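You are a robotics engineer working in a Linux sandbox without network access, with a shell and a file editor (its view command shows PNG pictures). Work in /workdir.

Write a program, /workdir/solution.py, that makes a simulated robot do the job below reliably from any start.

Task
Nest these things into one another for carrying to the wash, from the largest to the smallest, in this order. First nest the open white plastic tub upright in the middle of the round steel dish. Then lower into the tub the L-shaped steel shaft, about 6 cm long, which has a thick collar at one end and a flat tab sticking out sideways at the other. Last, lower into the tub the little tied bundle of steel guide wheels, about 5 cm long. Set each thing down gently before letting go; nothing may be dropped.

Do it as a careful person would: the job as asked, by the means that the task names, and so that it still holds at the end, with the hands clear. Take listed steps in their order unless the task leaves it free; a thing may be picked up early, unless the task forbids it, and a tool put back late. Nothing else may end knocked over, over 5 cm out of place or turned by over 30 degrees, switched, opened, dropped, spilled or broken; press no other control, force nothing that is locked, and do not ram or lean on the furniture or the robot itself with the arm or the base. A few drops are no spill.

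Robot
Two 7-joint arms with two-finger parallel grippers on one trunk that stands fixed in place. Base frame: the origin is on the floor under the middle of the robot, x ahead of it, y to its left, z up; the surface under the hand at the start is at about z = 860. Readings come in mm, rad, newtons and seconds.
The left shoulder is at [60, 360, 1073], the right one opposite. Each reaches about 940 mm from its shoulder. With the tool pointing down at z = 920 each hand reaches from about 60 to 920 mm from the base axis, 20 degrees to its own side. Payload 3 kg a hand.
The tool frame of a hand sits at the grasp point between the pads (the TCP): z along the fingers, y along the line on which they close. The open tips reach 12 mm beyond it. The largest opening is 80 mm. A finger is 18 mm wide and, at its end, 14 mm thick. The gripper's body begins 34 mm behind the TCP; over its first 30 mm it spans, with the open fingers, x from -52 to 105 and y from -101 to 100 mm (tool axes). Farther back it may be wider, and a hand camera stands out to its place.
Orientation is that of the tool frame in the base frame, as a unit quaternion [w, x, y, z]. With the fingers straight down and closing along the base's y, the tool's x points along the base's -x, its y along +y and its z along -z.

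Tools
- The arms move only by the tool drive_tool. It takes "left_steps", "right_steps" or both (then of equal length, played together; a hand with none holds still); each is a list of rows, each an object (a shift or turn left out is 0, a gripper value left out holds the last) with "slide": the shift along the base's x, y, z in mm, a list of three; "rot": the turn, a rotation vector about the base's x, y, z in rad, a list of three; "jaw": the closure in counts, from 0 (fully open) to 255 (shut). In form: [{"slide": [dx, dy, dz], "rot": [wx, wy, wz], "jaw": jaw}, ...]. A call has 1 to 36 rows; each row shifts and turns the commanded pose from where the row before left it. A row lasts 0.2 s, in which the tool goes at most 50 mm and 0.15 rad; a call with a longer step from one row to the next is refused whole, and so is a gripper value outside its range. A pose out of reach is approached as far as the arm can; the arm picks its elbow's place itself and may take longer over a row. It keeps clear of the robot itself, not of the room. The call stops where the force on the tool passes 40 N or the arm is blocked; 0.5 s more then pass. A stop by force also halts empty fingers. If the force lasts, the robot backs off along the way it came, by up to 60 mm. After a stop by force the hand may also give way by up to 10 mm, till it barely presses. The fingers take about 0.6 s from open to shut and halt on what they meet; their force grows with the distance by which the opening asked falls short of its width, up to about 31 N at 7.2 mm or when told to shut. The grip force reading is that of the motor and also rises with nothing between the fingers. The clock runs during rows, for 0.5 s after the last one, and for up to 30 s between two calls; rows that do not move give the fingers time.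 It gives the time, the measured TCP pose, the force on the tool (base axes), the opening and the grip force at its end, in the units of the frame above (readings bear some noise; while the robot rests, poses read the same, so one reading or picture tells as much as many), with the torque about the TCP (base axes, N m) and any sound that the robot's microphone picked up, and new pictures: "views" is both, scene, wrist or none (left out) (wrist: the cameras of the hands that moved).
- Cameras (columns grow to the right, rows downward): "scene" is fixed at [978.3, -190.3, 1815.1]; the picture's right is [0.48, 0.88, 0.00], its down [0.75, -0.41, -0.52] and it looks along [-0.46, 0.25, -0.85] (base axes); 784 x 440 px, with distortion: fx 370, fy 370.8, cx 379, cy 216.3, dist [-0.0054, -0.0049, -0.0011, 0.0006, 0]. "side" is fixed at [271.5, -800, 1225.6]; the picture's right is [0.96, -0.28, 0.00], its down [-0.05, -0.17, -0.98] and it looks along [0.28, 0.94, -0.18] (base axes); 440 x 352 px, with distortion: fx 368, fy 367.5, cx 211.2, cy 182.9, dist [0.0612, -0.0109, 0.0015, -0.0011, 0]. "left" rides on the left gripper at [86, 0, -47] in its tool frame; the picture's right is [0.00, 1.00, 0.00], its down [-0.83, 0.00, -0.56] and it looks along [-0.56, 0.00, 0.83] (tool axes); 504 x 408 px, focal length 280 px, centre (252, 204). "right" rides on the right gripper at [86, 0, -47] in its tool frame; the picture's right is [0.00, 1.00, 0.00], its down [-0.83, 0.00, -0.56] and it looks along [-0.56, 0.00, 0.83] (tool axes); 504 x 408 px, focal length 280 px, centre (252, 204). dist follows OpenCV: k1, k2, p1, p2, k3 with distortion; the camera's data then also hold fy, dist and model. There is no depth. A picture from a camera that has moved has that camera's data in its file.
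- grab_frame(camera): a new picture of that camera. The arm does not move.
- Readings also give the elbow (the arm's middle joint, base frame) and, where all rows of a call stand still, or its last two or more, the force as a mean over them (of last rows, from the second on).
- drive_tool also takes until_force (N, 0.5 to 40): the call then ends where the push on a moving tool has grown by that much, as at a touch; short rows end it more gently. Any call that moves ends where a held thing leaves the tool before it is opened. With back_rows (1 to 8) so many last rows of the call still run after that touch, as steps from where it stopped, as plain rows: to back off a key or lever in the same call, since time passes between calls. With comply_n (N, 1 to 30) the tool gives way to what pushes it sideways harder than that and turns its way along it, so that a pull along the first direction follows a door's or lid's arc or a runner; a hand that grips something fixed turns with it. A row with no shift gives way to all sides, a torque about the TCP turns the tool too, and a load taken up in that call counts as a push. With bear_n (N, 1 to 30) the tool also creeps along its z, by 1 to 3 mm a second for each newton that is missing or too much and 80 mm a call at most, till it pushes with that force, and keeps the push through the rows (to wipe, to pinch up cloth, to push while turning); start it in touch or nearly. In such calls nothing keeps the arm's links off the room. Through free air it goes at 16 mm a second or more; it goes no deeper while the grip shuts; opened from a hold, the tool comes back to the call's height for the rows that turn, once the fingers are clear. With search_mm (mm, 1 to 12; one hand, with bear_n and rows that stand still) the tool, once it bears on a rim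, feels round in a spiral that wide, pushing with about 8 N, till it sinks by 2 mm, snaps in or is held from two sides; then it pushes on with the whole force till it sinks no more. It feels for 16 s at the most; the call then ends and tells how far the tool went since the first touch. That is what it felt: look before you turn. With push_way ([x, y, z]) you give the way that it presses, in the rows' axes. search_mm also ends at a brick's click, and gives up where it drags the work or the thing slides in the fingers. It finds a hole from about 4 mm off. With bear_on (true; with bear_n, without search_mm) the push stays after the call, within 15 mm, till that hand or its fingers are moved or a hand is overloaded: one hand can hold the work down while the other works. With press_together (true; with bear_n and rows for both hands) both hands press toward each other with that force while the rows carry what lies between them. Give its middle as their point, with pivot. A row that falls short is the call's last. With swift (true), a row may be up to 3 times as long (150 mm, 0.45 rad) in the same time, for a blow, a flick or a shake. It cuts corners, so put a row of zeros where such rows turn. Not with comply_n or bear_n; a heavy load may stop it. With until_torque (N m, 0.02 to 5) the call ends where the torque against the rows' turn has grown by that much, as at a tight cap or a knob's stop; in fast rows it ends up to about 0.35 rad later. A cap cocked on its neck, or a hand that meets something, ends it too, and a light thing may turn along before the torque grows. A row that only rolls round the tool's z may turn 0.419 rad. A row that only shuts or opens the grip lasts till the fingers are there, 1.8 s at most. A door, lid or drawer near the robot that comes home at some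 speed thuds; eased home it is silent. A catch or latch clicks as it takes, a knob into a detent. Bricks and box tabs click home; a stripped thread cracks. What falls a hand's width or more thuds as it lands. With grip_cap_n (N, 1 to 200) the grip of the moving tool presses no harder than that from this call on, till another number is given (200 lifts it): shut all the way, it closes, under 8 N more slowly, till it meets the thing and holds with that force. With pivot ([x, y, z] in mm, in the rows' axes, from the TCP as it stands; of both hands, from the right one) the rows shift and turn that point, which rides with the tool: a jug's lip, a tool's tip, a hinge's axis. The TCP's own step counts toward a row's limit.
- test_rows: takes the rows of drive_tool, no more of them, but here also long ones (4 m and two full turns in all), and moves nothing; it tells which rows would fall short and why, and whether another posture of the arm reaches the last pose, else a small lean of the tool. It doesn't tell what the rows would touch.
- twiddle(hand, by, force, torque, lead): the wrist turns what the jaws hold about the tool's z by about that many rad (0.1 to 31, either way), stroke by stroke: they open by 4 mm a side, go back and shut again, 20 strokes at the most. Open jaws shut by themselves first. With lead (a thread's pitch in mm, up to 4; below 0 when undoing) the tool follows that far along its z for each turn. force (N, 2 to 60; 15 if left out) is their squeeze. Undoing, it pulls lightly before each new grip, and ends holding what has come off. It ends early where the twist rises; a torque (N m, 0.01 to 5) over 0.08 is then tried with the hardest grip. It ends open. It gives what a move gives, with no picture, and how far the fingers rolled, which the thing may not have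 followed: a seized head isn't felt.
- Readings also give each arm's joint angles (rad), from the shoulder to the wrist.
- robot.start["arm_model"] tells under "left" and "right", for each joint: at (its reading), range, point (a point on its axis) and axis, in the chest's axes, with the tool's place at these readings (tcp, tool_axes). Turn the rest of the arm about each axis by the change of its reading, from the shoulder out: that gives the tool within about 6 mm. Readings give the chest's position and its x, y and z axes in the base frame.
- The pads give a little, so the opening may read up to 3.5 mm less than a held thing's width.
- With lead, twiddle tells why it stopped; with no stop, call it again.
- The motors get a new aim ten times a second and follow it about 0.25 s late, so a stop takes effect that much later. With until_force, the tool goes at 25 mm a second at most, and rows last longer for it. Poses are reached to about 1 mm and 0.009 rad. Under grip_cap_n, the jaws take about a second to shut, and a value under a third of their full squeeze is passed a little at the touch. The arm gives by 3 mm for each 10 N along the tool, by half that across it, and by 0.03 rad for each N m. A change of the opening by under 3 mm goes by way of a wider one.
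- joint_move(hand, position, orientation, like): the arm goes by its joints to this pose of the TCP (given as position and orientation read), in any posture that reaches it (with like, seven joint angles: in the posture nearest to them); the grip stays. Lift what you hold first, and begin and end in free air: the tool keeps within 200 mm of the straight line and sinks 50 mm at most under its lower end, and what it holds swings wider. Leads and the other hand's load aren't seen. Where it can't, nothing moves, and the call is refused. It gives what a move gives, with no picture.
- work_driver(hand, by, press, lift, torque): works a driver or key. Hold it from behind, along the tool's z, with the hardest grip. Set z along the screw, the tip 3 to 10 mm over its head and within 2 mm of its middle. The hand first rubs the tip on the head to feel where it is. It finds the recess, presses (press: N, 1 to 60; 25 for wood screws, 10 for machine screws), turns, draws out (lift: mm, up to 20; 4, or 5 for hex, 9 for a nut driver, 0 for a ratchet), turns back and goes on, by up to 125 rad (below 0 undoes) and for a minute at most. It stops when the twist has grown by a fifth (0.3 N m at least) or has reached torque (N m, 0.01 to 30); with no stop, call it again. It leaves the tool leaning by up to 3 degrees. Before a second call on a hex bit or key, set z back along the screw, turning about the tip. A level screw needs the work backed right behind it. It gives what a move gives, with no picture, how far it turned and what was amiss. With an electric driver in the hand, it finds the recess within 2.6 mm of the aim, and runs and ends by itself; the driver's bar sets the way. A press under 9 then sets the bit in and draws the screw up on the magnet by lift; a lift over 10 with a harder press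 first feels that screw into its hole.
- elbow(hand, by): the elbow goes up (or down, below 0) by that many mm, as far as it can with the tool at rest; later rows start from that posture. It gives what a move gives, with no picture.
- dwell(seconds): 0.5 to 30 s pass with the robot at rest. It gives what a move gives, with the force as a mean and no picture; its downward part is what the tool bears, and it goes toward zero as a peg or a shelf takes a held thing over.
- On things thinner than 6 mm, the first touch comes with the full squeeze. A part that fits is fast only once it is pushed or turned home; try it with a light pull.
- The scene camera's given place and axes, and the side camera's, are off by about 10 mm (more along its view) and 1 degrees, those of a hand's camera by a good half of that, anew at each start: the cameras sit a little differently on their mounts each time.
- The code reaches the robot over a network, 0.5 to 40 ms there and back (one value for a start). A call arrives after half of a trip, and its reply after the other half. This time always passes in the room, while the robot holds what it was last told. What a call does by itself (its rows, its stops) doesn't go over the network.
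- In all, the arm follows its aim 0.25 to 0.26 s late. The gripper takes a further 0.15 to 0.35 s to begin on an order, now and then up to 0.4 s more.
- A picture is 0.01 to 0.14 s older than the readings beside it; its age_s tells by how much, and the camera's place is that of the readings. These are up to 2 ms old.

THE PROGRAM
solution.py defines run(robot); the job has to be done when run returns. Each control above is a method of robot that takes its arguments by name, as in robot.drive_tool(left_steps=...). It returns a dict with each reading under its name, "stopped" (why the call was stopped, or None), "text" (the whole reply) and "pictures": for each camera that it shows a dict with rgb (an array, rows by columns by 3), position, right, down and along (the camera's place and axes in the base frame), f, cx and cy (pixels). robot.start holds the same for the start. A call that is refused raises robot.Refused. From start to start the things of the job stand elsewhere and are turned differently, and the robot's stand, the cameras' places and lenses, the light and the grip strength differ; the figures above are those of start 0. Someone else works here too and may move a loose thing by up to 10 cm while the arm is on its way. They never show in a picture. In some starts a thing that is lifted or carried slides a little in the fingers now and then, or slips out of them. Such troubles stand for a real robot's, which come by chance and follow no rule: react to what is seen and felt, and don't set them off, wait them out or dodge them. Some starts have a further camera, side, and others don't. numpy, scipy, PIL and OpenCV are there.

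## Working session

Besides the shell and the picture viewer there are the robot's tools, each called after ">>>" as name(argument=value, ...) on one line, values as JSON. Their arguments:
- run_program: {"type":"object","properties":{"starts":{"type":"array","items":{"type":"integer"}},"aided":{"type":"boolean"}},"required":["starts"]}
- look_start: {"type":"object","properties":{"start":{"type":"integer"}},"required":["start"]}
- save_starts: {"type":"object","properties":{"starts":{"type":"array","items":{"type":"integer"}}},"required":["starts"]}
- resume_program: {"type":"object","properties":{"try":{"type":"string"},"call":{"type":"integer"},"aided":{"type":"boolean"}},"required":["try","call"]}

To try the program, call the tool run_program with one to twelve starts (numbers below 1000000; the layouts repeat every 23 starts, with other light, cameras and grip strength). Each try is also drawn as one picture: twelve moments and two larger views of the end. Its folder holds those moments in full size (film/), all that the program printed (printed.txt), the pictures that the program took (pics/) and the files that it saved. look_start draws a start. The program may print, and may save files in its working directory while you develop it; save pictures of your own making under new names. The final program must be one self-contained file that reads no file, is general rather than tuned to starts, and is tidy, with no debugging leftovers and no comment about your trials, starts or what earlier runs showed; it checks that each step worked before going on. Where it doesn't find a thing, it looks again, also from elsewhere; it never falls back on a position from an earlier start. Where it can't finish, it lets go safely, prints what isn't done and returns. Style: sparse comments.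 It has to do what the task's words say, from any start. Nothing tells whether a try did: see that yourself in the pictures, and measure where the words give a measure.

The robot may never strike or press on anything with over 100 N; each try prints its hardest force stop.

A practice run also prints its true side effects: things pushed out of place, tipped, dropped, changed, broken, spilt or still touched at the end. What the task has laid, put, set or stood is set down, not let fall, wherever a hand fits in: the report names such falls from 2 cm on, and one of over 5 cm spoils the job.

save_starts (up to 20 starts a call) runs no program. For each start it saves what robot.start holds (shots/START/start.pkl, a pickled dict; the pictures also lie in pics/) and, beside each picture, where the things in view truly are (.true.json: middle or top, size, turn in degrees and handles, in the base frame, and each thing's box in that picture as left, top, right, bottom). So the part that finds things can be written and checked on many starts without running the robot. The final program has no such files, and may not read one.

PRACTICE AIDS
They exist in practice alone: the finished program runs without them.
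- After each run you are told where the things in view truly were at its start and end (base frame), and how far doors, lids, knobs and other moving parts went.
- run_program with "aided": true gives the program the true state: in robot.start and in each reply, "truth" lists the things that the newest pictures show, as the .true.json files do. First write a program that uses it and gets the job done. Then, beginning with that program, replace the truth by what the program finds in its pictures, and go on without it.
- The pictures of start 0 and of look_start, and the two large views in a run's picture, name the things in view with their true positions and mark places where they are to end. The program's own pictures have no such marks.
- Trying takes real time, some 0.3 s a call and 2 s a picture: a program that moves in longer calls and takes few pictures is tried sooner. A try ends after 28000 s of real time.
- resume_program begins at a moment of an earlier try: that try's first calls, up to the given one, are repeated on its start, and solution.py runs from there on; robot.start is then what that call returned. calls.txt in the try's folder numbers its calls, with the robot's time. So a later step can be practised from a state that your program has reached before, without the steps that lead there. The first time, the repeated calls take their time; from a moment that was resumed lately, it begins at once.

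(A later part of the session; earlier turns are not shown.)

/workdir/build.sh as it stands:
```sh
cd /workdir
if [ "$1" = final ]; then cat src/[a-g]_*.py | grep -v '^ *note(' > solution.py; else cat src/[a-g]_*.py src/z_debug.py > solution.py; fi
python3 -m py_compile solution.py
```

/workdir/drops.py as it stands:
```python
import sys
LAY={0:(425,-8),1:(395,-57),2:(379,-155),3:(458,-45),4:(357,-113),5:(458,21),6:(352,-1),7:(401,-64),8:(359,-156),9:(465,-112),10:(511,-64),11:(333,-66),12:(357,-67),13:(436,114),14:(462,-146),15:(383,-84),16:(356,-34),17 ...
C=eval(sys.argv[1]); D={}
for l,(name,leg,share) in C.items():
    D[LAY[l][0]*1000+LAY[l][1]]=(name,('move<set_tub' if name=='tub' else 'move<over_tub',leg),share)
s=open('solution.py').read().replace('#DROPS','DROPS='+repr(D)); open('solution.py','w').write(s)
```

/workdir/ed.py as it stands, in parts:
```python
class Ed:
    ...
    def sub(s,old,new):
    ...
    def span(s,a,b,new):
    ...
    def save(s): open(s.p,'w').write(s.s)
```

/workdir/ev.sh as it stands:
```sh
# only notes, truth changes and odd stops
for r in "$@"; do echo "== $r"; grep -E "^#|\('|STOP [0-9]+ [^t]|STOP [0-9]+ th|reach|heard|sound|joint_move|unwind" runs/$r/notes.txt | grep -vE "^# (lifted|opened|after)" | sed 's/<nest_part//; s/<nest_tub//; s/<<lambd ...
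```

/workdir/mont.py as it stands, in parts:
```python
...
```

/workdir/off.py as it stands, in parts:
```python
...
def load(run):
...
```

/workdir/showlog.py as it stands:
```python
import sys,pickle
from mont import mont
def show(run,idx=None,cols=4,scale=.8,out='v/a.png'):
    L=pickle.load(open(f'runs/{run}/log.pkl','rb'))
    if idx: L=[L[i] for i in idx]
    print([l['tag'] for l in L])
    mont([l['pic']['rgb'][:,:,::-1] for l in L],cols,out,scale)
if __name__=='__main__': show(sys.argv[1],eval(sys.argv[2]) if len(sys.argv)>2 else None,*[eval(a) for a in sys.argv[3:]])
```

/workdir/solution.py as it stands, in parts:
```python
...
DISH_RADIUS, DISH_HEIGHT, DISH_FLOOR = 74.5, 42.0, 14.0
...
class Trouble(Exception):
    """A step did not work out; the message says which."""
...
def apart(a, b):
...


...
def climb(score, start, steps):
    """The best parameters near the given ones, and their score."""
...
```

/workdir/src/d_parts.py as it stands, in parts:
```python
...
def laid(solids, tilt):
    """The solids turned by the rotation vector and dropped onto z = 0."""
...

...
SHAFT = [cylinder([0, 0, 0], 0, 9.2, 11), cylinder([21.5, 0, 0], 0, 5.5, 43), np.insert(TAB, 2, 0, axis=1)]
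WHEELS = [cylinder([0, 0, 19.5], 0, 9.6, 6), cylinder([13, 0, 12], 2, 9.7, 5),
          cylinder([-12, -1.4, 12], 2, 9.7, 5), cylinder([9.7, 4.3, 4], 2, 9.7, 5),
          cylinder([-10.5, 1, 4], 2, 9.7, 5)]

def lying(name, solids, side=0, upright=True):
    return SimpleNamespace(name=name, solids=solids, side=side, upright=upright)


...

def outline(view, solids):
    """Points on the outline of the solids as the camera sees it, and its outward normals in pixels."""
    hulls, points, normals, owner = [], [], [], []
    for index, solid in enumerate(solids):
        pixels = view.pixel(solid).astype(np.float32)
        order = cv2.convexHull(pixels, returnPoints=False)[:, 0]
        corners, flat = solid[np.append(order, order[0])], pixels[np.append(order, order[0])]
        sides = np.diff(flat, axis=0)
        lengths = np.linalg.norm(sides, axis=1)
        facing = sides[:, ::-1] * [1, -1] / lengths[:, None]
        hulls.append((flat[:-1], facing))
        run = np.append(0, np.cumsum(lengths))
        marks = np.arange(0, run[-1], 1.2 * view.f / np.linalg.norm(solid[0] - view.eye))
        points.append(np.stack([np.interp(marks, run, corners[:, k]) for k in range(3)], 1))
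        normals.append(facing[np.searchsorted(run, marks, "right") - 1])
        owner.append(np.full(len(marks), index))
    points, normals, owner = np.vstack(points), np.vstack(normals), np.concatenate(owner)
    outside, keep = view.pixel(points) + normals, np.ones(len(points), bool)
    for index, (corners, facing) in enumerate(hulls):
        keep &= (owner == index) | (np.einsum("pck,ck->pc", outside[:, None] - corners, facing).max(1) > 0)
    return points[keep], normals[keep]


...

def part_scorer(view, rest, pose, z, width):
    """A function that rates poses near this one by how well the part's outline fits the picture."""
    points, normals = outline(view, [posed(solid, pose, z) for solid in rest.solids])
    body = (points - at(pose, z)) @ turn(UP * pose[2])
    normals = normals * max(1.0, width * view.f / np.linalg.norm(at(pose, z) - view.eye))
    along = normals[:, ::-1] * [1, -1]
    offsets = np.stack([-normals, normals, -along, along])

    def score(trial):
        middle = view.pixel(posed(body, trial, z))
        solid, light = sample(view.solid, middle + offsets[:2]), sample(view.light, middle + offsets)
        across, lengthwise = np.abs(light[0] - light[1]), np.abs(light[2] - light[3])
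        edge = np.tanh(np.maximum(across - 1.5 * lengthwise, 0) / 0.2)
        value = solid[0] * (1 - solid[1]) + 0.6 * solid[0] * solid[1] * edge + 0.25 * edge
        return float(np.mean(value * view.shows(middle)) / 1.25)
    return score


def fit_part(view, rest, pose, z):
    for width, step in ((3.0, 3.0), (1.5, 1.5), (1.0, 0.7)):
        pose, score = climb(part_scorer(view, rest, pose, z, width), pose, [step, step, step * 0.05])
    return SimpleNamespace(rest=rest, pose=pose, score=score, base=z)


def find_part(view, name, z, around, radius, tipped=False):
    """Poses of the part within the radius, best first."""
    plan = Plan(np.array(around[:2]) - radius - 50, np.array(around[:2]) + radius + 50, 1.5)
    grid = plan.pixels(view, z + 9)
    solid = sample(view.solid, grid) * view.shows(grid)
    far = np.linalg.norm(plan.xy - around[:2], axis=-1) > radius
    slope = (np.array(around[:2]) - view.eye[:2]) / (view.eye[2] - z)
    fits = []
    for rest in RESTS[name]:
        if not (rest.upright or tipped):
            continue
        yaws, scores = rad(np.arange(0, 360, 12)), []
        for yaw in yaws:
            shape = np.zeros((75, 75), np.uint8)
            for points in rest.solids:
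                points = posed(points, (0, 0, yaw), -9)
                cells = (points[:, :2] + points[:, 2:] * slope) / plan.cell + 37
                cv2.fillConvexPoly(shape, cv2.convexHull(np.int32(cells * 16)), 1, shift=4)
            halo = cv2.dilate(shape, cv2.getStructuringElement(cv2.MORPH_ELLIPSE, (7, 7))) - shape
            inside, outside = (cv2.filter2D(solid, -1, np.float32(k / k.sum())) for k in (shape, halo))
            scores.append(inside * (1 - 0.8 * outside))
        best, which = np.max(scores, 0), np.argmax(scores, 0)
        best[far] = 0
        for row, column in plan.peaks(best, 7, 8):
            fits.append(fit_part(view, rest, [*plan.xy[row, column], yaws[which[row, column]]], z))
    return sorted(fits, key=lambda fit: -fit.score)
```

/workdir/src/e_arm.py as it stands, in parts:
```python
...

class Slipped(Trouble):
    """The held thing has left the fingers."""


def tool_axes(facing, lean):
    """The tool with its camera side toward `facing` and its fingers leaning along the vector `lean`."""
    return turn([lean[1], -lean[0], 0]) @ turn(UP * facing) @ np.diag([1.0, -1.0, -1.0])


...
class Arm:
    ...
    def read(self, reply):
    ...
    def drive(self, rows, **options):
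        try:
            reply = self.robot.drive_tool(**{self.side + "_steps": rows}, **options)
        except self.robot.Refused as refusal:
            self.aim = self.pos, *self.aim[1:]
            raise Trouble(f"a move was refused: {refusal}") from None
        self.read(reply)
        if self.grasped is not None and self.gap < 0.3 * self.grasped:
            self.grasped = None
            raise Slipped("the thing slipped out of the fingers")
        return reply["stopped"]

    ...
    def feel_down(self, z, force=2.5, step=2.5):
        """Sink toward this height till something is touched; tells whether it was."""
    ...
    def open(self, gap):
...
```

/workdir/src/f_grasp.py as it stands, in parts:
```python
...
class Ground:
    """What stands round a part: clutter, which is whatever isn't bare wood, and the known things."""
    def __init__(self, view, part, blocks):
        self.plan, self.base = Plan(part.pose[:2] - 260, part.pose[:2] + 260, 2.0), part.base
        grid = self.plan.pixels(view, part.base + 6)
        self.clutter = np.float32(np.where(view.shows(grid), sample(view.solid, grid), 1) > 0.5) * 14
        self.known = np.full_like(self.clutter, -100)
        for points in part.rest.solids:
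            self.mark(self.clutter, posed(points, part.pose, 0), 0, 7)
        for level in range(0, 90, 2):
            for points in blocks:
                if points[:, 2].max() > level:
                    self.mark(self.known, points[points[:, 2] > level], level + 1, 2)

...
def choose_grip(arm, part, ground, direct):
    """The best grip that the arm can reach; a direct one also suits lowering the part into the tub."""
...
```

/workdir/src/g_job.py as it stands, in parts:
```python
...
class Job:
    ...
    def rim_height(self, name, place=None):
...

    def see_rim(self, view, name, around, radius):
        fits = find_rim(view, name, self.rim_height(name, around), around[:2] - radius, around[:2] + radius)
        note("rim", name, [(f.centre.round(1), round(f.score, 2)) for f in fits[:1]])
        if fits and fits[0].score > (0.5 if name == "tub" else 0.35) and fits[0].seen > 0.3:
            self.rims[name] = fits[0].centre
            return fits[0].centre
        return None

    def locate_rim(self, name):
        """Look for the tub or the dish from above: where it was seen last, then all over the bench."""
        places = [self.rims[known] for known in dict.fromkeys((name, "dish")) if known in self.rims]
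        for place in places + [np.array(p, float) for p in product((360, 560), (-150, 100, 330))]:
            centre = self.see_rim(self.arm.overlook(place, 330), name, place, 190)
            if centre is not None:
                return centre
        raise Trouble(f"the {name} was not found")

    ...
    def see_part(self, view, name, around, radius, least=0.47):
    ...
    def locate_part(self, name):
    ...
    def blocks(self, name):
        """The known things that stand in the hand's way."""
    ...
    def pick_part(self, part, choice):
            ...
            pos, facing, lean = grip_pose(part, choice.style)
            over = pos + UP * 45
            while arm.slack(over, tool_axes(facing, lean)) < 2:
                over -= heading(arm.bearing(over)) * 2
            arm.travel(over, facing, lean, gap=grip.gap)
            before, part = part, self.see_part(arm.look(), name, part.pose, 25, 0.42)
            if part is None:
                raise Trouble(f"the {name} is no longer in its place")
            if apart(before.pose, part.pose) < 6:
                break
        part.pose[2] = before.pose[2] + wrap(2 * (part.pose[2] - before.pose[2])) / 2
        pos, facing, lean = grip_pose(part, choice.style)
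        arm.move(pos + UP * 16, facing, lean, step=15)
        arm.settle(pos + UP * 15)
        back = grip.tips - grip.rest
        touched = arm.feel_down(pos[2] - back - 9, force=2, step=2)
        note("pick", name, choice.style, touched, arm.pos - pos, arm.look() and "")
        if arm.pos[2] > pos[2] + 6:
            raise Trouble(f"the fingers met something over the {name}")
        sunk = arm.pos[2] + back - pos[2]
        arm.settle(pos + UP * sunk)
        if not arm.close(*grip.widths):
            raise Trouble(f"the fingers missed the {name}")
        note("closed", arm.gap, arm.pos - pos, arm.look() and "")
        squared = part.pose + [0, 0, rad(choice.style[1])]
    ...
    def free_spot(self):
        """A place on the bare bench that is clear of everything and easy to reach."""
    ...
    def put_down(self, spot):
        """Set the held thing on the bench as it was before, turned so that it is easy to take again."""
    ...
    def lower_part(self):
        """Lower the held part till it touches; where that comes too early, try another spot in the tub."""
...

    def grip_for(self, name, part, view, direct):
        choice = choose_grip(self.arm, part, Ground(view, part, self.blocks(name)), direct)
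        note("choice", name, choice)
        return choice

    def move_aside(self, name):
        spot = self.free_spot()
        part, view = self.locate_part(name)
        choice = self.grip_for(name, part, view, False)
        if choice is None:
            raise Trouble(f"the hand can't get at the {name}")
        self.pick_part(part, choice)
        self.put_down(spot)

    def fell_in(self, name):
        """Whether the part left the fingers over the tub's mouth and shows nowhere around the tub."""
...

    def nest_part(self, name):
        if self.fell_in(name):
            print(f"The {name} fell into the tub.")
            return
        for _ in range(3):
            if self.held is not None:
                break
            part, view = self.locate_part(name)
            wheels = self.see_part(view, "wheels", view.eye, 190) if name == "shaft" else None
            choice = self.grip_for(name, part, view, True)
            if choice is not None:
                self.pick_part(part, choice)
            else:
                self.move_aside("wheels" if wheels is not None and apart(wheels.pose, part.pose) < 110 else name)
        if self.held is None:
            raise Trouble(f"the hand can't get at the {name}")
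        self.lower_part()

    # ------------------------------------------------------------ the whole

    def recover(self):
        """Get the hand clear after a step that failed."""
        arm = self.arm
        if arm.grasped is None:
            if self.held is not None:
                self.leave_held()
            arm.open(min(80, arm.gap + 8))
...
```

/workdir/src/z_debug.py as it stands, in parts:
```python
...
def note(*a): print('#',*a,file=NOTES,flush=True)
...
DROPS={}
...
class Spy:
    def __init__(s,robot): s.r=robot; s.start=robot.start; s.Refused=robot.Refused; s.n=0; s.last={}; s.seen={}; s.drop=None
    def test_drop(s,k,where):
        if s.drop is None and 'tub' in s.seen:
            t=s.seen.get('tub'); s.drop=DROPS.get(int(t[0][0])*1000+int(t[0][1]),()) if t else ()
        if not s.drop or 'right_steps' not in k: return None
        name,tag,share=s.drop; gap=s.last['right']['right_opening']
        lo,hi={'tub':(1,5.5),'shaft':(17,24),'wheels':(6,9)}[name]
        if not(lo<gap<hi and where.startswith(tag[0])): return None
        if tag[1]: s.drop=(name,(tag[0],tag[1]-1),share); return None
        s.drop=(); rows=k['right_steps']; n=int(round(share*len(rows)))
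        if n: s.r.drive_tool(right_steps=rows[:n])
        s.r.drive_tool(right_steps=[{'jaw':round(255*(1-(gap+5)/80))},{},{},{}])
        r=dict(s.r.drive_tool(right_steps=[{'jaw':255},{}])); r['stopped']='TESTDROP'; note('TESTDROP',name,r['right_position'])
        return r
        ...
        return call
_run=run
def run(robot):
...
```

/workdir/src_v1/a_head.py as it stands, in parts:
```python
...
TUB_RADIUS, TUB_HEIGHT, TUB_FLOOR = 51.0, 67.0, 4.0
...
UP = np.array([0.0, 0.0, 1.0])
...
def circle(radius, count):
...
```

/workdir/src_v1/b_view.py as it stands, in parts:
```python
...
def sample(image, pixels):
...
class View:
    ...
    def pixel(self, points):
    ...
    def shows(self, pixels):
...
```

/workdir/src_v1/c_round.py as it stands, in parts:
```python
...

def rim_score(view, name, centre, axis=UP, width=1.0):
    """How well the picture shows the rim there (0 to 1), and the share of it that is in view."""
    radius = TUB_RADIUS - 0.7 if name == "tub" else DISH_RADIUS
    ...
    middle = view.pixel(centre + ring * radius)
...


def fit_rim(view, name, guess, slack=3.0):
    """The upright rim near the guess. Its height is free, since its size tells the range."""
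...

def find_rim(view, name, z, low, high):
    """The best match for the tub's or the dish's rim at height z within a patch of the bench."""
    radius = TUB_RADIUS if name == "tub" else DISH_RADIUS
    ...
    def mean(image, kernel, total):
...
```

>>> run_program(starts=[0,2,5,6,8,9], aided=true)

```text
start 0: the program ran to its end; ended at 156 s after 112 calls; force stops 0; side effects: none; picture: runs/014_start0/film.png
truly, at the start (base frame, mm): screw tub middle [425.0, -8.0, 894.0], turned 23.0 degrees; steel parts dish middle [347.0, 283.0, 881.0], turned -86.0 degrees; flag shaft middle [904.0, -74.0, 869.0], turned -9.0 degrees; tied guide wheels middle [835.0, -70.0, 875.0], turned 97.0 degrees; lifting lever middle [629.0, 521.0, 1044.0], turned to 0.0 degrees (shut 0.0, open 30.0); bagged timing belt middle [677.0, -259.0, 865.0], turned 6.0 degrees; bagged timing belt middle [670.0, -130.0, 865.0], turned 16.0 degrees; bagged timing belt middle [709.0, -177.0, 863.0], turned -22.0 degrees; bagged timing belt top middle [731.0, -260.0, 863.0], turned to 0.0 degrees (shut 0.0, open 70.0); bagged timing belt middle [666.0, -58.0, 867.0], turned -11.0 degrees; bagged timing belt top middle [717.0, -116.0, 863.0], turned to 0.0 degrees (shut 0.0, open 70.0); bagged timing belt top middle [753.0, -199.0, 862.0], turned to 0.0 degrees (shut 0.0, open 70.0); bagged guide strips middle [756.0, 169.0, 864.0], turned 14.0 degrees; bagged adjusting bolt middle [723.0, 112.0, 865.0], turned -7.0 degrees; bagged timing belt top middle [718.0, -65.0, 866.0], turned to 0.0 degrees (shut 0.0, open 70.0); bagged guide strips top middle [795.0, 181.0, 862.0], turned to 0.0 degrees (shut 0.0, open 70.0)
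truly, at the end (base frame, mm): screw tub middle [349.0, 283.0, 908.0], turned 37.0 degrees; steel parts dish middle [347.0, 283.0, 881.0], turned -86.0 degrees; flag shaft middle [354.0, 297.0, 885.0], turned 44.0 degrees; tied guide wheels middle [340.0, 309.0, 895.0], turned 20.0 degrees; lifting lever middle [629.0, 521.0, 1044.0], turned to 0.0 degrees (shut 0.0, open 30.0); gauge spindle middle [639.0, 585.0, 998.0], slid to -0.0 (shut 0.0, open 30.0)
truly, parts that move: lifting lever turns from 0 (shut) to 30 (open) degrees: 0 at the start, 0 to 0 on the way, 0 at the end; bagged timing belt top turns from 0 (shut) to 70 (open) degrees: 0 at the start, 0 to 0 on the way, 0 at the end; bagged timing belt top turns from 0 (shut) to 70 (open) degrees: 0 at the start, 0 to 0 on the way, 0 at the end; bagged timing belt top turns from 0 (shut) to 70 (open) degrees: 0 at the start, 0 to 0 on the way, 0 at the end; bagged timing belt top turns from 0 (shut) to 70 (open) degrees: 0 at the start, 0 to 0 on the way, 0 at the end; bagged guide strips top turns from 0 (shut) to 70 (open) degrees: 0 at the start, 0 to 0 on the way, 0 at the end; bagged timing belt top turns from 0 (shut) to 70 (open) degrees: -0 at the start, -0 to -0 on the way, -0 at the end; bagged timing belt top turns from 0 (shut) to 70 (open) degrees: -0 at the start, -0 to -0 on the way, -0 at the end
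Trouble: the thing slipped out of the fingers

start 2: the program ran to its end; ended at 196 s after 156 calls; force stops 0; side effects: none; picture: runs/014_start2/film.png
truly, at the start (base frame, mm): screw tub middle [379.0, -155.0, 894.0], turned 173.0 degrees; steel parts dish middle [479.0, 142.0, 881.0], turned -50.0 degrees; flag shaft middle [904.0, -174.0, 869.0], turned -9.0 degrees; tied guide wheels middle [835.0, -170.0, 875.0], turned 97.0 degrees; bagged adjusting bolt middle [723.0, 12.0, 865.0], turned -7.0 degrees; long adjusting screw middle [708.0, -56.0, 866.0], turned -33.0 degrees; short adjusting bolt middle [708.0, -64.0, 864.0], turned -25.0 degrees; round spring post middle [728.0, -34.0, 862.0], turned -174.0 degrees; bagged guide strips middle [756.0, 69.0, 864.0], turned 14.0 degrees; long adjusting screw middle [728.0, -40.0, 863.0], turned -173.0 degrees; round spring post middle [742.0, -21.0, 862.0], turned 171.0 degrees; short adjusting bolt middle [690.0, -90.0, 863.0], turned -112.0 degrees; bagged timing belt middle [677.0, -358.0, 865.0], turned 6.0 degrees; bagged adjusting bolt top middle [761.0, 9.0, 863.0], turned to 0.3 degrees (shut 0.0, open 70.0); hex spring post middle [750.0, -28.0, 863.0], turned -9.0 degrees; socket screw middle [702.0, -90.0, 865.0], turned 71.0 degrees
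truly, at the end (base frame, mm): screw tub middle [434.0, 32.0, 911.0], turned -155.0 degrees; steel parts dish middle [479.0, 142.0, 881.0], turned -50.0 degrees; flag shaft middle [904.0, -174.0, 869.0], turned -9.0 degrees; tied guide wheels middle [835.0, -170.0, 875.0], turned 97.0 degrees; bagged adjusting bolt middle [723.0, 12.0, 865.0], turned -7.0 degrees; long adjusting screw middle [708.0, -56.0, 866.0], turned -33.0 degrees; short adjusting bolt middle [708.0, -64.0, 864.0], turned -25.0 degrees; short adjusting bolt middle [690.0, -90.0, 863.0], turned -112.0 degrees; bagged guide strips middle [756.0, 69.0, 864.0], turned 14.0 degrees; round spring post middle [728.0, -34.0, 862.0], turned -174.0 degrees; hex spring post middle [696.0, -96.0, 863.0], turned -109.0 degrees; long adjusting screw middle [728.0, -40.0, 863.0], turned -173.0 degrees; socket screw middle [702.0, -90.0, 865.0], turned 71.0 degrees; round spring post middle [742.0, -21.0, 862.0], turned 171.0 degrees; lifting lever middle [629.0, 421.0, 1044.0], turned to 0.0 degrees (shut 0.0, open 30.0); bagged adjusting bolt top middle [761.0, 9.0, 863.0], turned to 0.3 degrees (shut 0.0, open 70.0)
truly, parts that move: bagged adjusting bolt top turns from 0 (shut) to 70 (open) degrees: 0.3 at the start, 0.3 to 0.3 on the way, 0.3 at the end; lifting lever turns from 0 (shut) to 30 (open) degrees: 0 at the start, 0 to 0 on the way, 0 at the end; bagged timing belt top turns from 0 (shut) to 70 (open) degrees: 0 at the start, 0 to 0 on the way, 0 at the end; bagged timing belt top turns from 0 (shut) to 70 (open) degrees: 0 at the start, 0 to 0 on the way, 0 at the end; bagged timing belt top turns from 0 (shut) to 70 (open) degrees: -0 at the start, -0 to -0 on the way, -0 at the end; gauge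 spindle slides from 0 (shut) to 30 (open) mm: -0 at the start, -0 to -0 on the way, -0 at the end; gauge zero key slides from 0 (shut) to 2 (open) mm: -0 at the start, -0 to -0 on the way, -0 at the end; bagged timing belt top turns from 0 (shut) to 70 (open) degrees: 0 at the start, 0 to 0 on the way, 0 at the end
Trouble: the thing slipped out of the fingers
Trouble: the tub was not seen under the hand
Trouble: the tub was not seen under the hand
Trouble: the tub was not seen under the hand
Trouble: the tub was not seen under the hand
Trouble: the tub was not seen under the hand
Not done: tub, shaft, wheels (no try was left)

start 5: the program ran to its end; ended at 154 s after 111 calls; force stops 0; side effects: none; picture: runs/014_start5/film.png
truly, at the start (base frame, mm): screw tub middle [458.0, 21.0, 894.0], turned -30.0 degrees; steel parts dish middle [347.0, 201.0, 881.0], turned 105.0 degrees; flag shaft middle [904.0, -124.0, 869.0], turned -9.0 degrees; tied guide wheels middle [835.0, -120.0, 875.0], turned 97.0 degrees; lifting lever middle [629.0, 471.0, 1044.0], turned to 0.0 degrees (shut 0.0, open 30.0); gauge spindle middle [639.0, 535.0, 998.0], slid to -0.0 (shut 0.0, open 30.0); gauge zero key middle [630.0, 535.0, 985.0], slid to -0.0 (shut 0.0, open 2.0); bagged timing belt middle [670.0, -180.0, 865.0], turned 16.0 degrees; bagged timing belt middle [666.0, -108.0, 867.0], turned -11.0 degrees; bagged timing belt middle [709.0, -227.0, 863.0], turned -22.0 degrees; bagged timing belt top middle [717.0, -166.0, 863.0], turned to 0.0 degrees (shut 0.0, open 70.0); bagged timing belt middle [677.0, -309.0, 865.0], turned 6.0 degrees; bagged timing belt top middle [718.0, -115.0, 866.0], turned to 0.0 degrees (shut 0.0, open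 70.0); bagged timing belt top middle [753.0, -249.0, 862.0], turned to 0.0 degrees (shut 0.0, open 70.0); bagged timing belt top middle [731.0, -310.0, 863.0], turned to 0.0 degrees (shut 0.0, open 70.0); hex spring post middle [696.0, -47.0, 863.0], turned -109.0 degrees
truly, at the end (base frame, mm): screw tub middle [350.0, 198.0, 908.0], turned -14.0 degrees; steel parts dish middle [347.0, 201.0, 881.0], turned 105.0 degrees; flag shaft middle [339.0, 188.0, 885.0], turned -144.0 degrees; tied guide wheels middle [350.0, 180.0, 895.0], turned 11.0 degrees; lifting lever middle [629.0, 471.0, 1044.0], turned to 0.0 degrees (shut 0.0, open 30.0); gauge spindle middle [639.0, 535.0, 998.0], slid to -0.0 (shut 0.0, open 30.0); gauge zero key middle [630.0, 535.0, 985.0], slid to -0.0 (shut 0.0, open 2.0)
truly, parts that move: lifting lever turns from 0 (shut) to 30 (open) degrees: 0 at the start, 0 to 0 on the way, 0 at the end; gauge spindle slides from 0 (shut) to 30 (open) mm: -0 at the start, -0 to -0 on the way, -0 at the end; gauge zero key slides from 0 (shut) to 2 (open) mm: -0 at the start, -0 to -0 on the way, -0 at the end; bagged timing belt top turns from 0 (shut) to 70 (open) degrees: 0 at the start, 0 to 0 on the way, 0 at the end; bagged timing belt top turns from 0 (shut) to 70 (open) degrees: 0 at the start, 0 to 0 on the way, 0 at the end; bagged timing belt top turns from 0 (shut) to 70 (open) degrees: 0 at the start, 0 to 0 on the way, 0 at the end; bagged timing belt top turns from 0 (shut) to 70 (open) degrees: 0 at the start, 0 to 0 on the way, 0 at the end; bagged timing belt top turns from 0 (shut) to 70 (open) degrees: -0 at the start, -0 to -0 on the way, -0 at the end
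Trouble: the thing slipped out of the fingers

start 6: the program ran to its end; ended at 153 s after 115 calls; force stops 0; side effects: none; picture: runs/014_start6/film.png
truly, at the start (base frame, mm): screw tub middle [352.0, -1.0, 894.0], turned 149.0 degrees; steel parts dish middle [296.0, 203.0, 881.0], turned 93.0 degrees; flag shaft middle [854.0, -74.0, 869.0], turned -9.0 degrees; tied guide wheels middle [785.0, -70.0, 875.0], turned 97.0 degrees; bagged timing belt middle [627.0, -259.0, 865.0], turned 6.0 degrees; bagged timing belt middle [659.0, -177.0, 863.0], turned -22.0 degrees; bagged timing belt top middle [681.0, -260.0, 863.0], turned to 0.0 degrees (shut 0.0, open 70.0); bagged timing belt middle [620.0, -130.0, 865.0], turned 16.0 degrees; bagged timing belt top middle [703.0, -199.0, 862.0], turned to 0.0 degrees (shut 0.0, open 70.0); bagged timing belt top middle [667.0, -116.0, 863.0], turned to 0.0 degrees (shut 0.0, open 70.0); bagged timing belt top middle [736.0, -249.0, 862.0], turned to -0.0 degrees (shut 0.0, open 70.0); bagged timing belt top middle [751.0, -211.0, 861.0], turned to -0.0 degrees (shut 0.0, open 70.0); bagged timing belt top middle [714.0, -104.0, 861.0], turned to -0.0 degrees (shut 0.0, open 70.0); bagged timing belt top middle [668.0, -65.0, 866.0], turned to 0.0 degrees (shut 0.0, open 70.0); bagged timing belt middle [616.0, -58.0, 867.0], turned -11.0 degrees; red harness wire middle [790.0, -194.0, 866.0]
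truly, at the end (base frame, mm): screw tub middle [299.0, 202.0, 908.0], turned 164.0 degrees; steel parts dish middle [296.0, 203.0, 881.0], turned 93.0 degrees; flag shaft middle [298.0, 215.0, 887.0], turned 40.0 degrees; tied guide wheels middle [310.0, 188.0, 893.0], turned 39.0 degrees
truly, parts that move: bagged timing belt top turns from 0 (shut) to 70 (open) degrees: 0 at the start, 0 to 0 on the way, 0 at the end; bagged timing belt top turns from 0 (shut) to 70 (open) degrees: 0 at the start, 0 to 0 on the way, 0 at the end; bagged timing belt top turns from 0 (shut) to 70 (open) degrees: 0 at the start, 0 to 0 on the way, 0 at the end; bagged timing belt top turns from 0 (shut) to 70 (open) degrees: -0 at the start, -0 to -0 on the way, -0 at the end; bagged timing belt top turns from 0 (shut) to 70 (open) degrees: -0 at the start, -0 to -0 on the way, -0 at the end; bagged timing belt top turns from 0 (shut) to 70 (open) degrees: -0 at the start, -0 to -0 on the way, -0 at the end; bagged timing belt top turns from 0 (shut) to 70 (open) degrees: 0 at the start, 0 to 0 on the way, 0 at the end; lifting lever turns from 0 (shut) to 30 (open) degrees: 0 at the start, 0 to 0 on the way, 0 at the end
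Trouble: the thing slipped out of the fingers

start 8: the program ran to its end; ended at 162 s after 116 calls; force stops 0; side effects: none; picture: runs/014_start8/film.png
truly, at the start (base frame, mm): screw tub middle [359.0, -156.0, 894.0], turned 89.0 degrees; steel parts dish middle [527.0, 252.0, 881.0], turned 110.0 degrees; flag shaft middle [904.0, -174.0, 869.0], turned -9.0 degrees; tied guide wheels middle [835.0, -170.0, 875.0], turned 97.0 degrees; lifting lever middle [629.0, 421.0, 1044.0], turned to 0.0 degrees (shut 0.0, open 30.0); bagged adjusting bolt middle [723.0, 12.0, 865.0], turned -7.0 degrees; bagged guide strips middle [756.0, 69.0, 864.0], turned 14.0 degrees; bagged timing belt middle [677.0, -358.0, 865.0], turned 6.0 degrees; long adjusting screw middle [708.0, -56.0, 866.0], turned -33.0 degrees; short adjusting bolt middle [708.0, -64.0, 864.0], turned -25.0 degrees; round spring post middle [728.0, -34.0, 862.0], turned -174.0 degrees; round spring post middle [742.0, -21.0, 862.0], turned 171.0 degrees; socket screw middle [770.0, 32.0, 862.0], turned 157.0 degrees; long adjusting screw middle [728.0, -40.0, 863.0], turned -173.0 degrees; gauge spindle middle [639.0, 485.0, 998.0], slid to -0.0 (shut 0.0, open 30.0); short adjusting bolt middle [690.0, -90.0, 863.0], turned -112.0 degrees
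truly, at the end (base frame, mm): screw tub middle [526.0, 249.0, 908.0], turned -106.0 degrees; steel parts dish middle [527.0, 252.0, 881.0], turned 110.0 degrees; flag shaft middle [532.0, 262.0, 887.0], turned 24.0 degrees; tied guide wheels middle [532.0, 232.0, 893.0], turned 23.0 degrees; lifting lever middle [629.0, 421.0, 1044.0], turned to 0.0 degrees (shut 0.0, open 30.0); gauge spindle middle [639.0, 485.0, 998.0], slid to -0.0 (shut 0.0, open 30.0); height gauge middle [665.0, 485.0, 967.0], turned -90.0 degrees; bagged guide strips middle [756.0, 69.0, 864.0], turned 14.0 degrees; bagged adjusting bolt middle [723.0, 12.0, 865.0], turned -7.0 degrees; bagged guide strips top middle [795.0, 81.0, 862.0], turned to 0.0 degrees (shut 0.0, open 70.0); bagged pink foam middle [828.0, 153.0, 871.0], turned -92.0 degrees; long adjusting screw middle [708.0, -56.0, 866.0], turned -33.0 degrees; round spring post middle [728.0, -34.0, 862.0], turned -174.0 degrees; round spring post middle [742.0, -21.0, 862.0], turned 171.0 degrees; short adjusting bolt middle [708.0, -64.0, 864.0], turned -25.0 degrees; bagged pink foam top middle [827.0, 109.0, 864.0], turned to 0.0 degrees (shut 0.0, open 70.0)
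truly, parts that move: lifting lever turns from 0 (shut) to 30 (open) degrees: 0 at the start, 0 to 0 on the way, 0 at the end; gauge spindle slides from 0 (shut) to 30 (open) mm: -0 at the start, -0 to -0 on the way, -0 at the end; bagged timing belt top turns from 0 (shut) to 70 (open) degrees: 0 at the start, 0 to 0 on the way, 0 at the end; bagged timing belt top turns from 0 (shut) to 70 (open) degrees: 0 at the start, 0 to 0 on the way, 0 at the end; bagged timing belt top turns from 0 (shut) to 70 (open) degrees: 0 at the start, 0 to 0 on the way, 0 at the end; bagged timing belt top turns from 0 (shut) to 70 (open) degrees: -0 at the start, -0 to -0 on the way, -0 at the end; bagged timing belt top turns from 0 (shut) to 70 (open) degrees: -0 at the start, -0 to -0 on the way, -0 at the end; bagged timing belt top turns from 0 (shut) to 70 (open) degrees: 0 at the start, 0 to 0 on the way, 0 at the end
Trouble: the thing slipped out of the fingers

start 9: the program ran to its end; ended at 145 s after 112 calls; force stops 0; side effects: none; picture: runs/014_start9/film.png
truly, at the start (base frame, mm): screw tub middle [465.0, -112.0, 894.0], turned -22.0 degrees; steel parts dish middle [359.0, 114.0, 881.0], turned -111.0 degrees; flag shaft middle [854.0, -124.0, 869.0], turned -9.0 degrees; tied guide wheels middle [785.0, -120.0, 875.0], turned 97.0 degrees; bagged adjusting bolt middle [673.0, 62.0, 865.0], turned -7.0 degrees; long adjusting screw middle [658.0, -6.0, 866.0], turned -33.0 degrees; short adjusting bolt middle [658.0, -14.0, 864.0], turned -25.0 degrees; round spring post middle [678.0, 16.0, 862.0], turned -174.0 degrees; short adjusting bolt middle [640.0, -40.0, 863.0], turned -112.0 degrees; long adjusting screw middle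 [678.0, 10.0, 863.0], turned -173.0 degrees; round spring post middle [692.0, 29.0, 862.0], turned 171.0 degrees; socket screw middle [655.0, -28.0, 862.0], turned 113.0 degrees; socket screw middle [652.0, -40.0, 865.0], turned 71.0 degrees; hex spring post middle [646.0, -46.0, 863.0], turned -109.0 degrees; bagged guide strips middle [706.0, 119.0, 864.0], turned 14.0 degrees; hex spring post middle [700.0, 22.0, 863.0], turned -9.0 degrees
truly, at the end (base frame, mm): screw tub middle [361.0, 109.0, 908.0], turned 4.0 degrees; steel parts dish middle [359.0, 114.0, 881.0], turned -111.0 degrees; flag shaft middle [364.0, 121.0, 885.0], turned 29.0 degrees; tied guide wheels middle [357.0, 134.0, 895.0], turned 13.0 degrees; lifting lever middle [579.0, 471.0, 1044.0], turned to 0.0 degrees (shut 0.0, open 30.0); gauge spindle middle [589.0, 535.0, 998.0], slid to -0.0 (shut 0.0, open 30.0); bagged adjusting bolt middle [673.0, 62.0, 865.0], turned -7.0 degrees; long adjusting screw middle [658.0, -6.0, 866.0], turned -33.0 degrees; short adjusting bolt middle [658.0, -14.0, 864.0], turned -25.0 degrees; short adjusting bolt middle [640.0, -40.0, 863.0], turned -112.0 degrees; hex spring post middle [646.0, -46.0, 863.0], turned -109.0 degrees; socket screw middle [655.0, -28.0, 862.0], turned 113.0 degrees; socket screw middle [652.0, -40.0, 865.0], turned 71.0 degrees; round spring post middle [678.0, 16.0, 862.0], turned -174.0 degrees; socket screw middle [652.0, -49.0, 862.0], turned 82.0 degrees; long adjusting screw middle [678.0, 10.0, 863.0], turned -173.0 degrees
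truly, parts that move: lifting lever turns from 0 (shut) to 30 (open) degrees: 0 at the start, 0 to 0 on the way, 0 at the end; bagged timing belt top turns from 0 (shut) to 70 (open) degrees: 0 at the start, 0 to 0 on the way, 0 at the end; gauge spindle slides from 0 (shut) to 30 (open) mm: -0 at the start, -0 to -0 on the way, -0 at the end; bagged timing belt top turns from 0 (shut) to 70 (open) degrees: 0 at the start, 0 to 0 on the way, 0 at the end; bagged timing belt top turns from 0 (shut) to 70 (open) degrees: 0 at the start, 0 to 0 on the way, 0 at the end; stop unit plunger slides from 0 (shut) to 5 (open) mm: -0 at the start, -0 to -0 on the way, -0 at the end; bagged timing belt top turns from 0 (shut) to 70 (open) degrees: 0 at the start, 0 to 0 on the way, 0 at the end; bagged timing belt top turns from 0 (shut) to 70 (open) degrees: -0 at the start, -0 to -0 on the way, -0 at the end
Trouble: the thing slipped out of the fingers
```

```bash
cd /workdir && for s in 0 5 6 8 9; do grep -A12 TESTDROP runs/014_start$s/notes.txt | grep -E "\('|# see|# choice" | head -4 | sed 's/<persist//; s/\.0\b//g; s/, /,/g;s/  */ /g; s/array//g' | cut -c1-170; echo; done; sh ev.sh 014_start2 | sed -n 6,22p; python3 showlog.py 014_start2 "[8,9,10,11]" 4 0.75
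```

```text
25 PIC 8 look [('tub',[416,-15,894],24,0)]
33 PIC 11 look<pick_tub<nest_tub [('tub',[367,3,894],24,0)]

49 PIC 16 look [('shaft',[905,-124,869],-8,7)]
# see shaft [(([ 885.74,-130.64, 6.05]),0.69)] [0.39]
# see wheels [(([ 836.75,-120.76, 1.64]),0.67)] [0.35]
# choice shaft namespace(cost=3.3192038308286103,style=(0,0,20,0),direct=True)

53 PIC 16 look [('shaft',[523,102,869],37,7)]
# see shaft [(([513.71, 84.11, 0.56]),0.59)] [0.35]
# see wheels [(([533.42,108.86, 5.3 ]),0.26)] [0.22]
# choice shaft namespace(cost=1.8643173886485385,style=(0,0,18,0),direct=True)

84 PIC 26 look [('wheels',[834,-169,875],98,0)]
# see wheels [(([ 834.55,-170.26, 1.67]),0.66)] [0.27]
# choice wheels namespace(cost=0.0434943217548406,style=(1,0,0,0),direct=True)
# see wheels [(([ 835.14,-170.46, 1.67]),0.8)] []

79 PIC 24 look [('wheels',[545,24,875],33,0)]
# see wheels [(([546.36, 21.77, 0.49]),0.62)] [0.24]
# choice wheels namespace(cost=0.5223811786084365,style=(1,0,0,0),direct=True)
# see wheels [(([544.92, 21.84, 0.54]),0.7)] []

# closed 4 [0.39 0.41 0.4 ]
# TESTDROP tub [421.3,45.3,979.9]
25 PIC 8 persist [('tub',[429,38,913],-148,36)]
# TROUBLE the thing slipped out of the fingers 
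29 PIC 9 overlook<locate_rim<persist [('tub',[431,36,912],-149,37)]
# rim dish [(([480.6,140.9,907.5]),0.54)]
# rim tub [(([433.6, 25.2,927.5]),0.25)]
# rim tub [(([476.6,128.1,933.6]),0.5)]
# rim tub [(([480. ,140.6,937.4]),0.6)]
# rim tub [(([488.9,108.9,945.2]),0.52)]
39 PIC 14 pick_tub<persist [('tub',[432,34,912],-151,40)]
# rim tub [(([439.2, 30.5,928.3]),0.3)]
41 PIC 15 overlook<locate_rim<pick_tub<persist [('tub',[432,36,912],-151,37)]
# rim tub [(([481.3,135.3,934.3]),0.52)]
# rim tub [(([489.9,107.1,944.3]),0.5)]
45 PIC 17 pick_tub<persist [('tub',[433,32,912],-153,41)]
# rim tub [(([440.1, 29.3,927.9]),0.3)]
['look<persist', 'look<overlook<locate_rim<nest_tub<persist', 'look<pick_tub<nest_tub<persist', 'look<overlook<locate_rim<pick_tub<nest_tub<persist']
```

View /workdir/v/a.png

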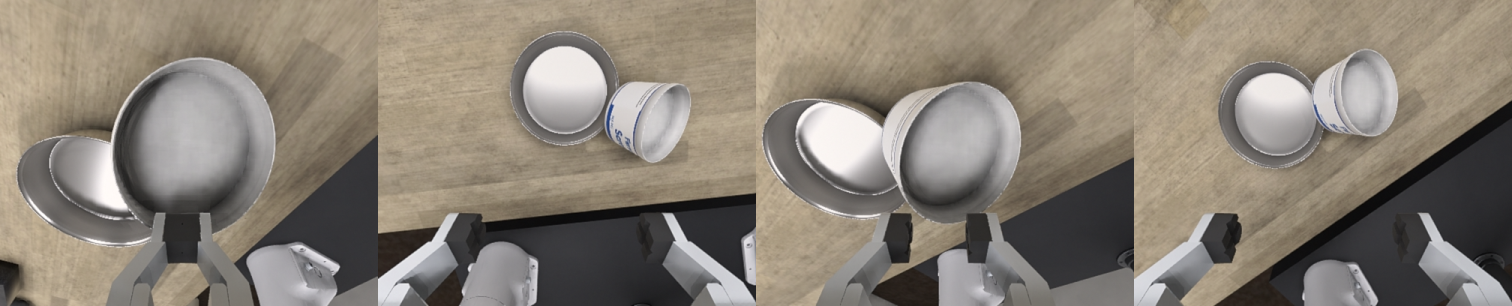

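```bash
cd /workdir && cat > t19.py <<'E'
import glob,re,collections,numpy as np
S=collections.defaultdict(list)
for d in sorted(glob.glob('runs/01[0-3]*')+glob.glob('runs/009*')):
    tag=None
    for l in open(d+'/notes.txt'):
        if ' PIC ' in l: tag=l.split()[3]
        m=re.match(r'# rim (\w+) .*\), ([\d.]+)\)\]',l)
        if m:
            k='top' if 'off_centre' in tag else 'held' if 'past_held' in tag else 'pick' if 'pick_tub' in tag else 'locate'
            S[m[1],k].append((float(m[2]),d[5:].replace('_start','/')))
for k,v in S.items(): v.sort(); print(k,len(v),v[:5],'med',v[len(v)//2][0])
E
python3 t19.py
```

```text
('dish', 'locate') 44 [(0.51, '010/1234'), (0.51, '012/231'), (0.51, '012/249'), (0.54, '012/226'), (0.55, '013/6')] med 0.6
('tub', 'pick') 99 [(0.5, '011/201'), (0.52, '009/8'), (0.52, '011/209'), (0.57, '010/1234'), (0.58, '011/209')] med 0.69
('dish', 'held') 44 [(0.6, '010/114'), (0.6, '012/249'), (0.63, '009/6'), (0.63, '013/5'), (0.63, '013/6')] med 0.69
('dish', 'top') 88 [(0.56, '012/249'), (0.56, '012/249'), (0.58, '011/203'), (0.58, '011/209'), (0.58, '011/209')] med 0.66
('tub', 'top') 88 [(0.68, '010/1234'), (0.69, '011/202'), (0.7, '010/1234'), (0.71, '011/203'), (0.72, '011/209')] med 0.81
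('tub', 'held') 97 [(0.53, '009/6'), (0.54, '009/6'), (0.54, '009/6'), (0.56, '009/6'), (0.58, '009/6')] med 0.76
```

```bash
cd /workdir && cat > t20.py <<'E'
from off import *
from multiprocessing import Pool
cv2.setNumThreads(1)
def terms(view,centre):
    radius=TUB_RADIUS-.7; ring=circle(1.0,120)
    middle=view.pixel(centre+ring*radius); outward=view.pixel(centre+ring*(radius+1))-middle
    outward*=1.3/np.linalg.norm(outward,axis=1,keepdims=True); seen=view.shows(middle)
    inner,lip,outer=sample(view.blue,middle+np.multiply.outer([-2,0,2],outward))
    step=np.tanh((np.maximum(inner,lip)-outer)/.3); ridge=np.tanh(np.maximum(lip-inner,0)/.15)*(lip>outer-.1)
    pin=view.pixel(centre+ring*(radius-6)); deep=sample(view.blue,pin); ok=seen&view.shows(pin)
    return step[seen].mean(),ridge[seen].mean(),np.tanh((lip-deep)[ok]/.15).mean()
def one(run):
    L,arm,view=load(run); out=[]; T={}
    for i,l in enumerate(L):
        for k,t in l['truth'].items(): T[k]=np.array(t['centre'],float)
        tag=l['tag']
        if 'locate_rim' in tag and i==5:
            v=view(i)
            for z in (67,81):
                f=find_rim(v,'tub',arm.table+z,T['dish'][:2]-40,T['dish'][:2]+40)[0]
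                out.append(('false',f.score,*terms(v,f.centre)))
        elif 'pick_tub' in tag or 'off_centre' in tag or ('past_held' in tag and 'set_tub' not in tag):
            v=view(i); c=T['tub']+UP*33.5; f=fit_rim(v,'tub',c)
            out.append(('pick' if 'pick_tub' in tag else 'top' if 'off_centre' in tag else 'held',f.score,*terms(v,f.centre)))
    return out
runs=[os.path.basename(d) for a in sys.argv[1:] for d in sorted(glob.glob(f'runs/{a}*'))]
R=sum(Pool(2).map(one,runs),[])
for k in ('false','pick','top','held'):
    a=np.array([r[1:] for r in R if r[0]==k]); print(k,len(a),'min',a.min(0),'p10',np.percentile(a,10,0),'med',np.median(a,0),'max',a.max(0))
E
time python3 t20.py 010 011 012
```

```text
false 56 min [ 0.49  0.93  0.23 -0.41] p10 [ 0.53  0.95  0.24 -0.35] med [ 0.57  0.96  0.28 -0.25] max [0.67 0.99 0.37 0.26]
pick 64 min [ 0.07  0.07  0.07 -0.04] p10 [0.59 0.64 0.5  0.31] med [0.68 0.78 0.6  0.48] max [0.79 0.89 0.75 0.76]
top 56 min [0.68 0.81 0.53 0.77] p10 [0.73 0.86 0.58 0.86] med [0.81 0.91 0.71 0.9 ] max [0.86 0.94 0.78 0.94]
held 61 min [0.52 0.49 0.5  0.26] p10 [0.65 0.57 0.69 0.54] med [0.71 0.67 0.76 0.68] max [0.81 0.82 0.83 0.86]
real	1m15.158s
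user	1m51.389s
sys	0m3.050s
```

```bash
cd /workdir && cp -r src src_v2 && python3 - <<'E'
from ed import Ed
e=Ed('c_round.py')
e.span("def rim_score(","def find_rim(",'''def rim_marks(view, name, centre, width):
    """How well the picture shows the rim's edge and its bright lip there (0 to 1), and the share in view."""
    radius = TUB_RADIUS - 0.7 if name == "tub" else DISH_RADIUS
    ring = circle(1.0, 120)
    middle = view.pixel(centre + ring * radius)
    outward = view.pixel(centre + ring * (radius + 1)) - middle
    outward *= 1.3 * width / np.maximum(np.linalg.norm(outward, axis=1, keepdims=True), 1e-6)
    seen = view.shows(middle)
    if name == "tub":
        inner, crest, outer = sample(view.blue, middle + np.multiply.outer([-2, 0, 2], outward))
        edge = np.tanh((np.maximum(inner, crest) - outer) / 0.3)
        lip = np.tanh(np.maximum(crest - inner, 0) / 0.15) * (crest > outer - 0.1)
    else:
        sides = np.stack([middle - outward, middle + outward])
        (warm_in, warm_out), (blue_in, blue_out) = sample(view.warmth, sides), sample(view.blue, sides)
        edge = lip = np.tanh(np.maximum(warm_out - warm_in, 0) / 0.2 + np.abs(blue_in - blue_out) / 1.2)
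    count = max(seen.sum(), 40)
    return edge[seen].sum() / count, lip[seen].sum() / count, seen.mean()


def fit_rim(view, name, guess):
    """The upright rim near the guess. Its height is free, since its size tells the range."""
    def score(centre, width=1.0, slack=3.0):
        edge, lip, _ = rim_marks(view, name, centre, width)
        return (edge if width > 1 else (edge + lip) / 2) - 0.002 * ((centre[2] - guess[2]) / slack) ** 2

    rough, _ = climb(lambda centre: score(centre, 3.0), guess, [3.0] * 3)
    near = max((guess + shift for shift in product(*[(-2.4, -1.2, 0, 1.2, 2.4)] * 2, (-1.5, 1.5))), key=score)
    centre, _ = max((climb(score, start, [1.0] * 3) for start in (rough, near)), key=lambda fit: fit[1])
    edge, lip, seen = rim_marks(view, name, centre, 1.0)
    return SimpleNamespace(centre=centre, score=score(centre, slack=1.0), seen=seen, lipped=lip > 0.47 * edge)


''').sub('"""The best match for the tub\'s or the dish\'s rim at height z within a patch of the bench."""','"""Matches for the tub\'s or the dish\'s rim at height z within a patch of the bench, best first."""').save()

e=Ed('d_parts.py')
e.span("def lying(","def outline(",'''# The ways in which each part lies on the bench.
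RESTS = {
    "shaft": [laid([points * [1, side, 1] for points in SHAFT], [0, 0.12, 0]) for side in (1, -1)],
    "wheels": [[points for points in WHEELS]],
}


''')
e.sub('''    "wheels": [[points for points in WHEELS]],''','''    "wheels": [WHEELS],''')
e.sub("def part_scorer(view, rest, pose, z, width):","def part_scorer(view, solids, pose, z, width):")
e.sub("for solid in rest.solids])","for solid in solids])")
e.span("def fit_part(","def find_part(",'''def fit_part(view, name, solids, pose, z):
    for width, step in ((3.0, 3.0), (1.5, 1.5), (1.0, 0.7)):
        pose, score = climb(part_scorer(view, solids, pose, z, width), pose, [step, step, step * 0.05])
    return SimpleNamespace(name=name, solids=solids, pose=pose, score=score, base=z)


''')
e.sub(", radius, tipped=False):",", radius):")
e.sub('''    for rest in RESTS[name]:
        if not (rest.upright or tipped):
            continue
''','''    for solids in RESTS[name]:
''').sub("for points in rest.solids:","for points in solids:").sub("fit_part(view, rest, [","fit_part(view, name, solids, [")
e.save()

e=Ed('e_arm.py')
e.span("class Slipped(","def tool_axes(","").sub('raise Slipped("the thing','raise Trouble("the thing').save()
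e=Ed('f_grasp.py'); e.s=e.s.replace("part.rest.","part."); e.save()
e=Ed('g_job.py'); e.s=e.s.replace("part.rest.","part.")
e.span("    def see_rim(","    def locate_rim(",'''    def see_rim(self, view, name, around, radius):
        fits = find_rim(view, name, self.rim_height(name, around), around[:2] - radius, around[:2] + radius)
        if name == "tub":
            # The edge of the empty dish's floor looks like the tub's rim, but has no bright lip.
            fits = [fit for fit in fits if fit.lipped or apart(fit.centre, self.rims["dish"]) > 55]
        note("rim", name, [(f.centre.round(1), round(f.score, 2)) for f in fits[:1]])
        if fits and fits[0].score > (0.44 if name == "tub" else 0.35) and fits[0].seen > 0.3:
            self.rims[name] = fits[0].centre
            return fits[0].centre
        return None

''')
e.sub('''            if apart(before.pose, part.pose) < 6:
                break
''','''            if apart(before.pose, part.pose) < 6:
                break
        else:
            raise Trouble(f"the {name} does not lie still")
''')
e.sub("touched = arm.feel_down(pos[2] - back - 9, force=2, step=2)","arm.feel_down(pos[2] - back - 9, force=2, step=2)")
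e.sub('note("pick", name, choice.style, touched, arm.pos','note("pick", name, choice.style, True, arm.pos')
e.span("    def nest_part(","    # ------------------------------------------------------------ the whole",'''    def take_part(self, name):
        """Pick the part up in a grip that suits the tub; where there is none, make room first."""
        for _ in range(3):
            part, view = self.locate_part(name)
            wheels = self.see_part(view, "wheels", view.eye, 190) if name == "shaft" else None
            choice = self.grip_for(part, view, True)
            if choice is not None:
                return self.pick_part(part, choice)
            self.move_aside("wheels" if wheels is not None and apart(wheels.pose, part.pose) < 110 else name)
        raise Trouble(f"the hand can't get at the {name}")

    def nest_part(self, name):
        if self.fell_in(name):
            print(f"The {name} fell into the tub.")
            return
        if self.held is not None and not self.held.choice.direct:
            self.put_down(self.free_spot())
        if self.held is None:
            self.take_part(name)
        self.lower_part()

''')
e.sub('''    def grip_for(self, name, part, view, direct):
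        choice = choose_grip(self.arm, part, Ground(view, part, self.blocks(name)), direct)
        note("choice", name, choice)
        return choice
''','''    def grip_for(self, part, view, direct):
        return choose_grip(self.arm, part, Ground(view, part, self.blocks(part.name)), direct)
''').sub("choice = self.grip_for(name, part, view, False)","choice = self.grip_for(part, view, False)")
e.save()
e=Ed('z_debug.py')
e.sub("_run=run",'''_grip_for=Job.grip_for; REFUSE={}; FORCE={}
#FORCE
def grip_for(self,part,view,direct):
    c=_grip_for(self,part,view,direct); key=self.arm.robot.key
    if direct and part.name=='shaft' and REFUSE.get(key,0)>0: REFUSE[key]-=1; c=None
    note('choice',part.name,c); return c
Job.grip_for=grip_for
_off=Job.off_centre
def off_centre(self):
    d=_off(self); key=self.arm.robot.key
    if FORCE.get(key) and len(self.done) in FORCE[key]: FORCE[key].remove(len(self.done)); d=12
    return d
Job.off_centre=off_centre
_run=run''')
e.sub("t=s.seen.get('tub'); s.drop=DROPS.get(int(t[0][0])*1000+int(t[0][1]),()) if t else ()","t=s.seen['tub']; s.key=int(t[0][0])*1000+int(t[0][1]); s.drop=DROPS.get(s.key,())")
e.sub("s.drop=None\n","s.drop=None; s.key=None\n").save()
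E
python3 - <<'E'
import numpy as np,glob
exec(''.join(open(f).read() for f in sorted(glob.glob('/workdir/src_v2/[a-d]_*.py'))))
print(np.abs(np.vstack(RESTS['wheels'][0].solids)-np.vstack(WHEELS)).max())
E
cd /workdir; sh build.sh; python3 drops.py "{11:('wheels',1,1),3:('tub',0,1)}"; sed -i 's/^#FORCE/REFUSE={553000-76:1,511000-64:2}; FORCE={424000-53:[0,3]}/' solution.py; python3 -m pyflakes solution.py 2>&1 | head
```

```text
0.0
python3.13: No module named pyflakes
```

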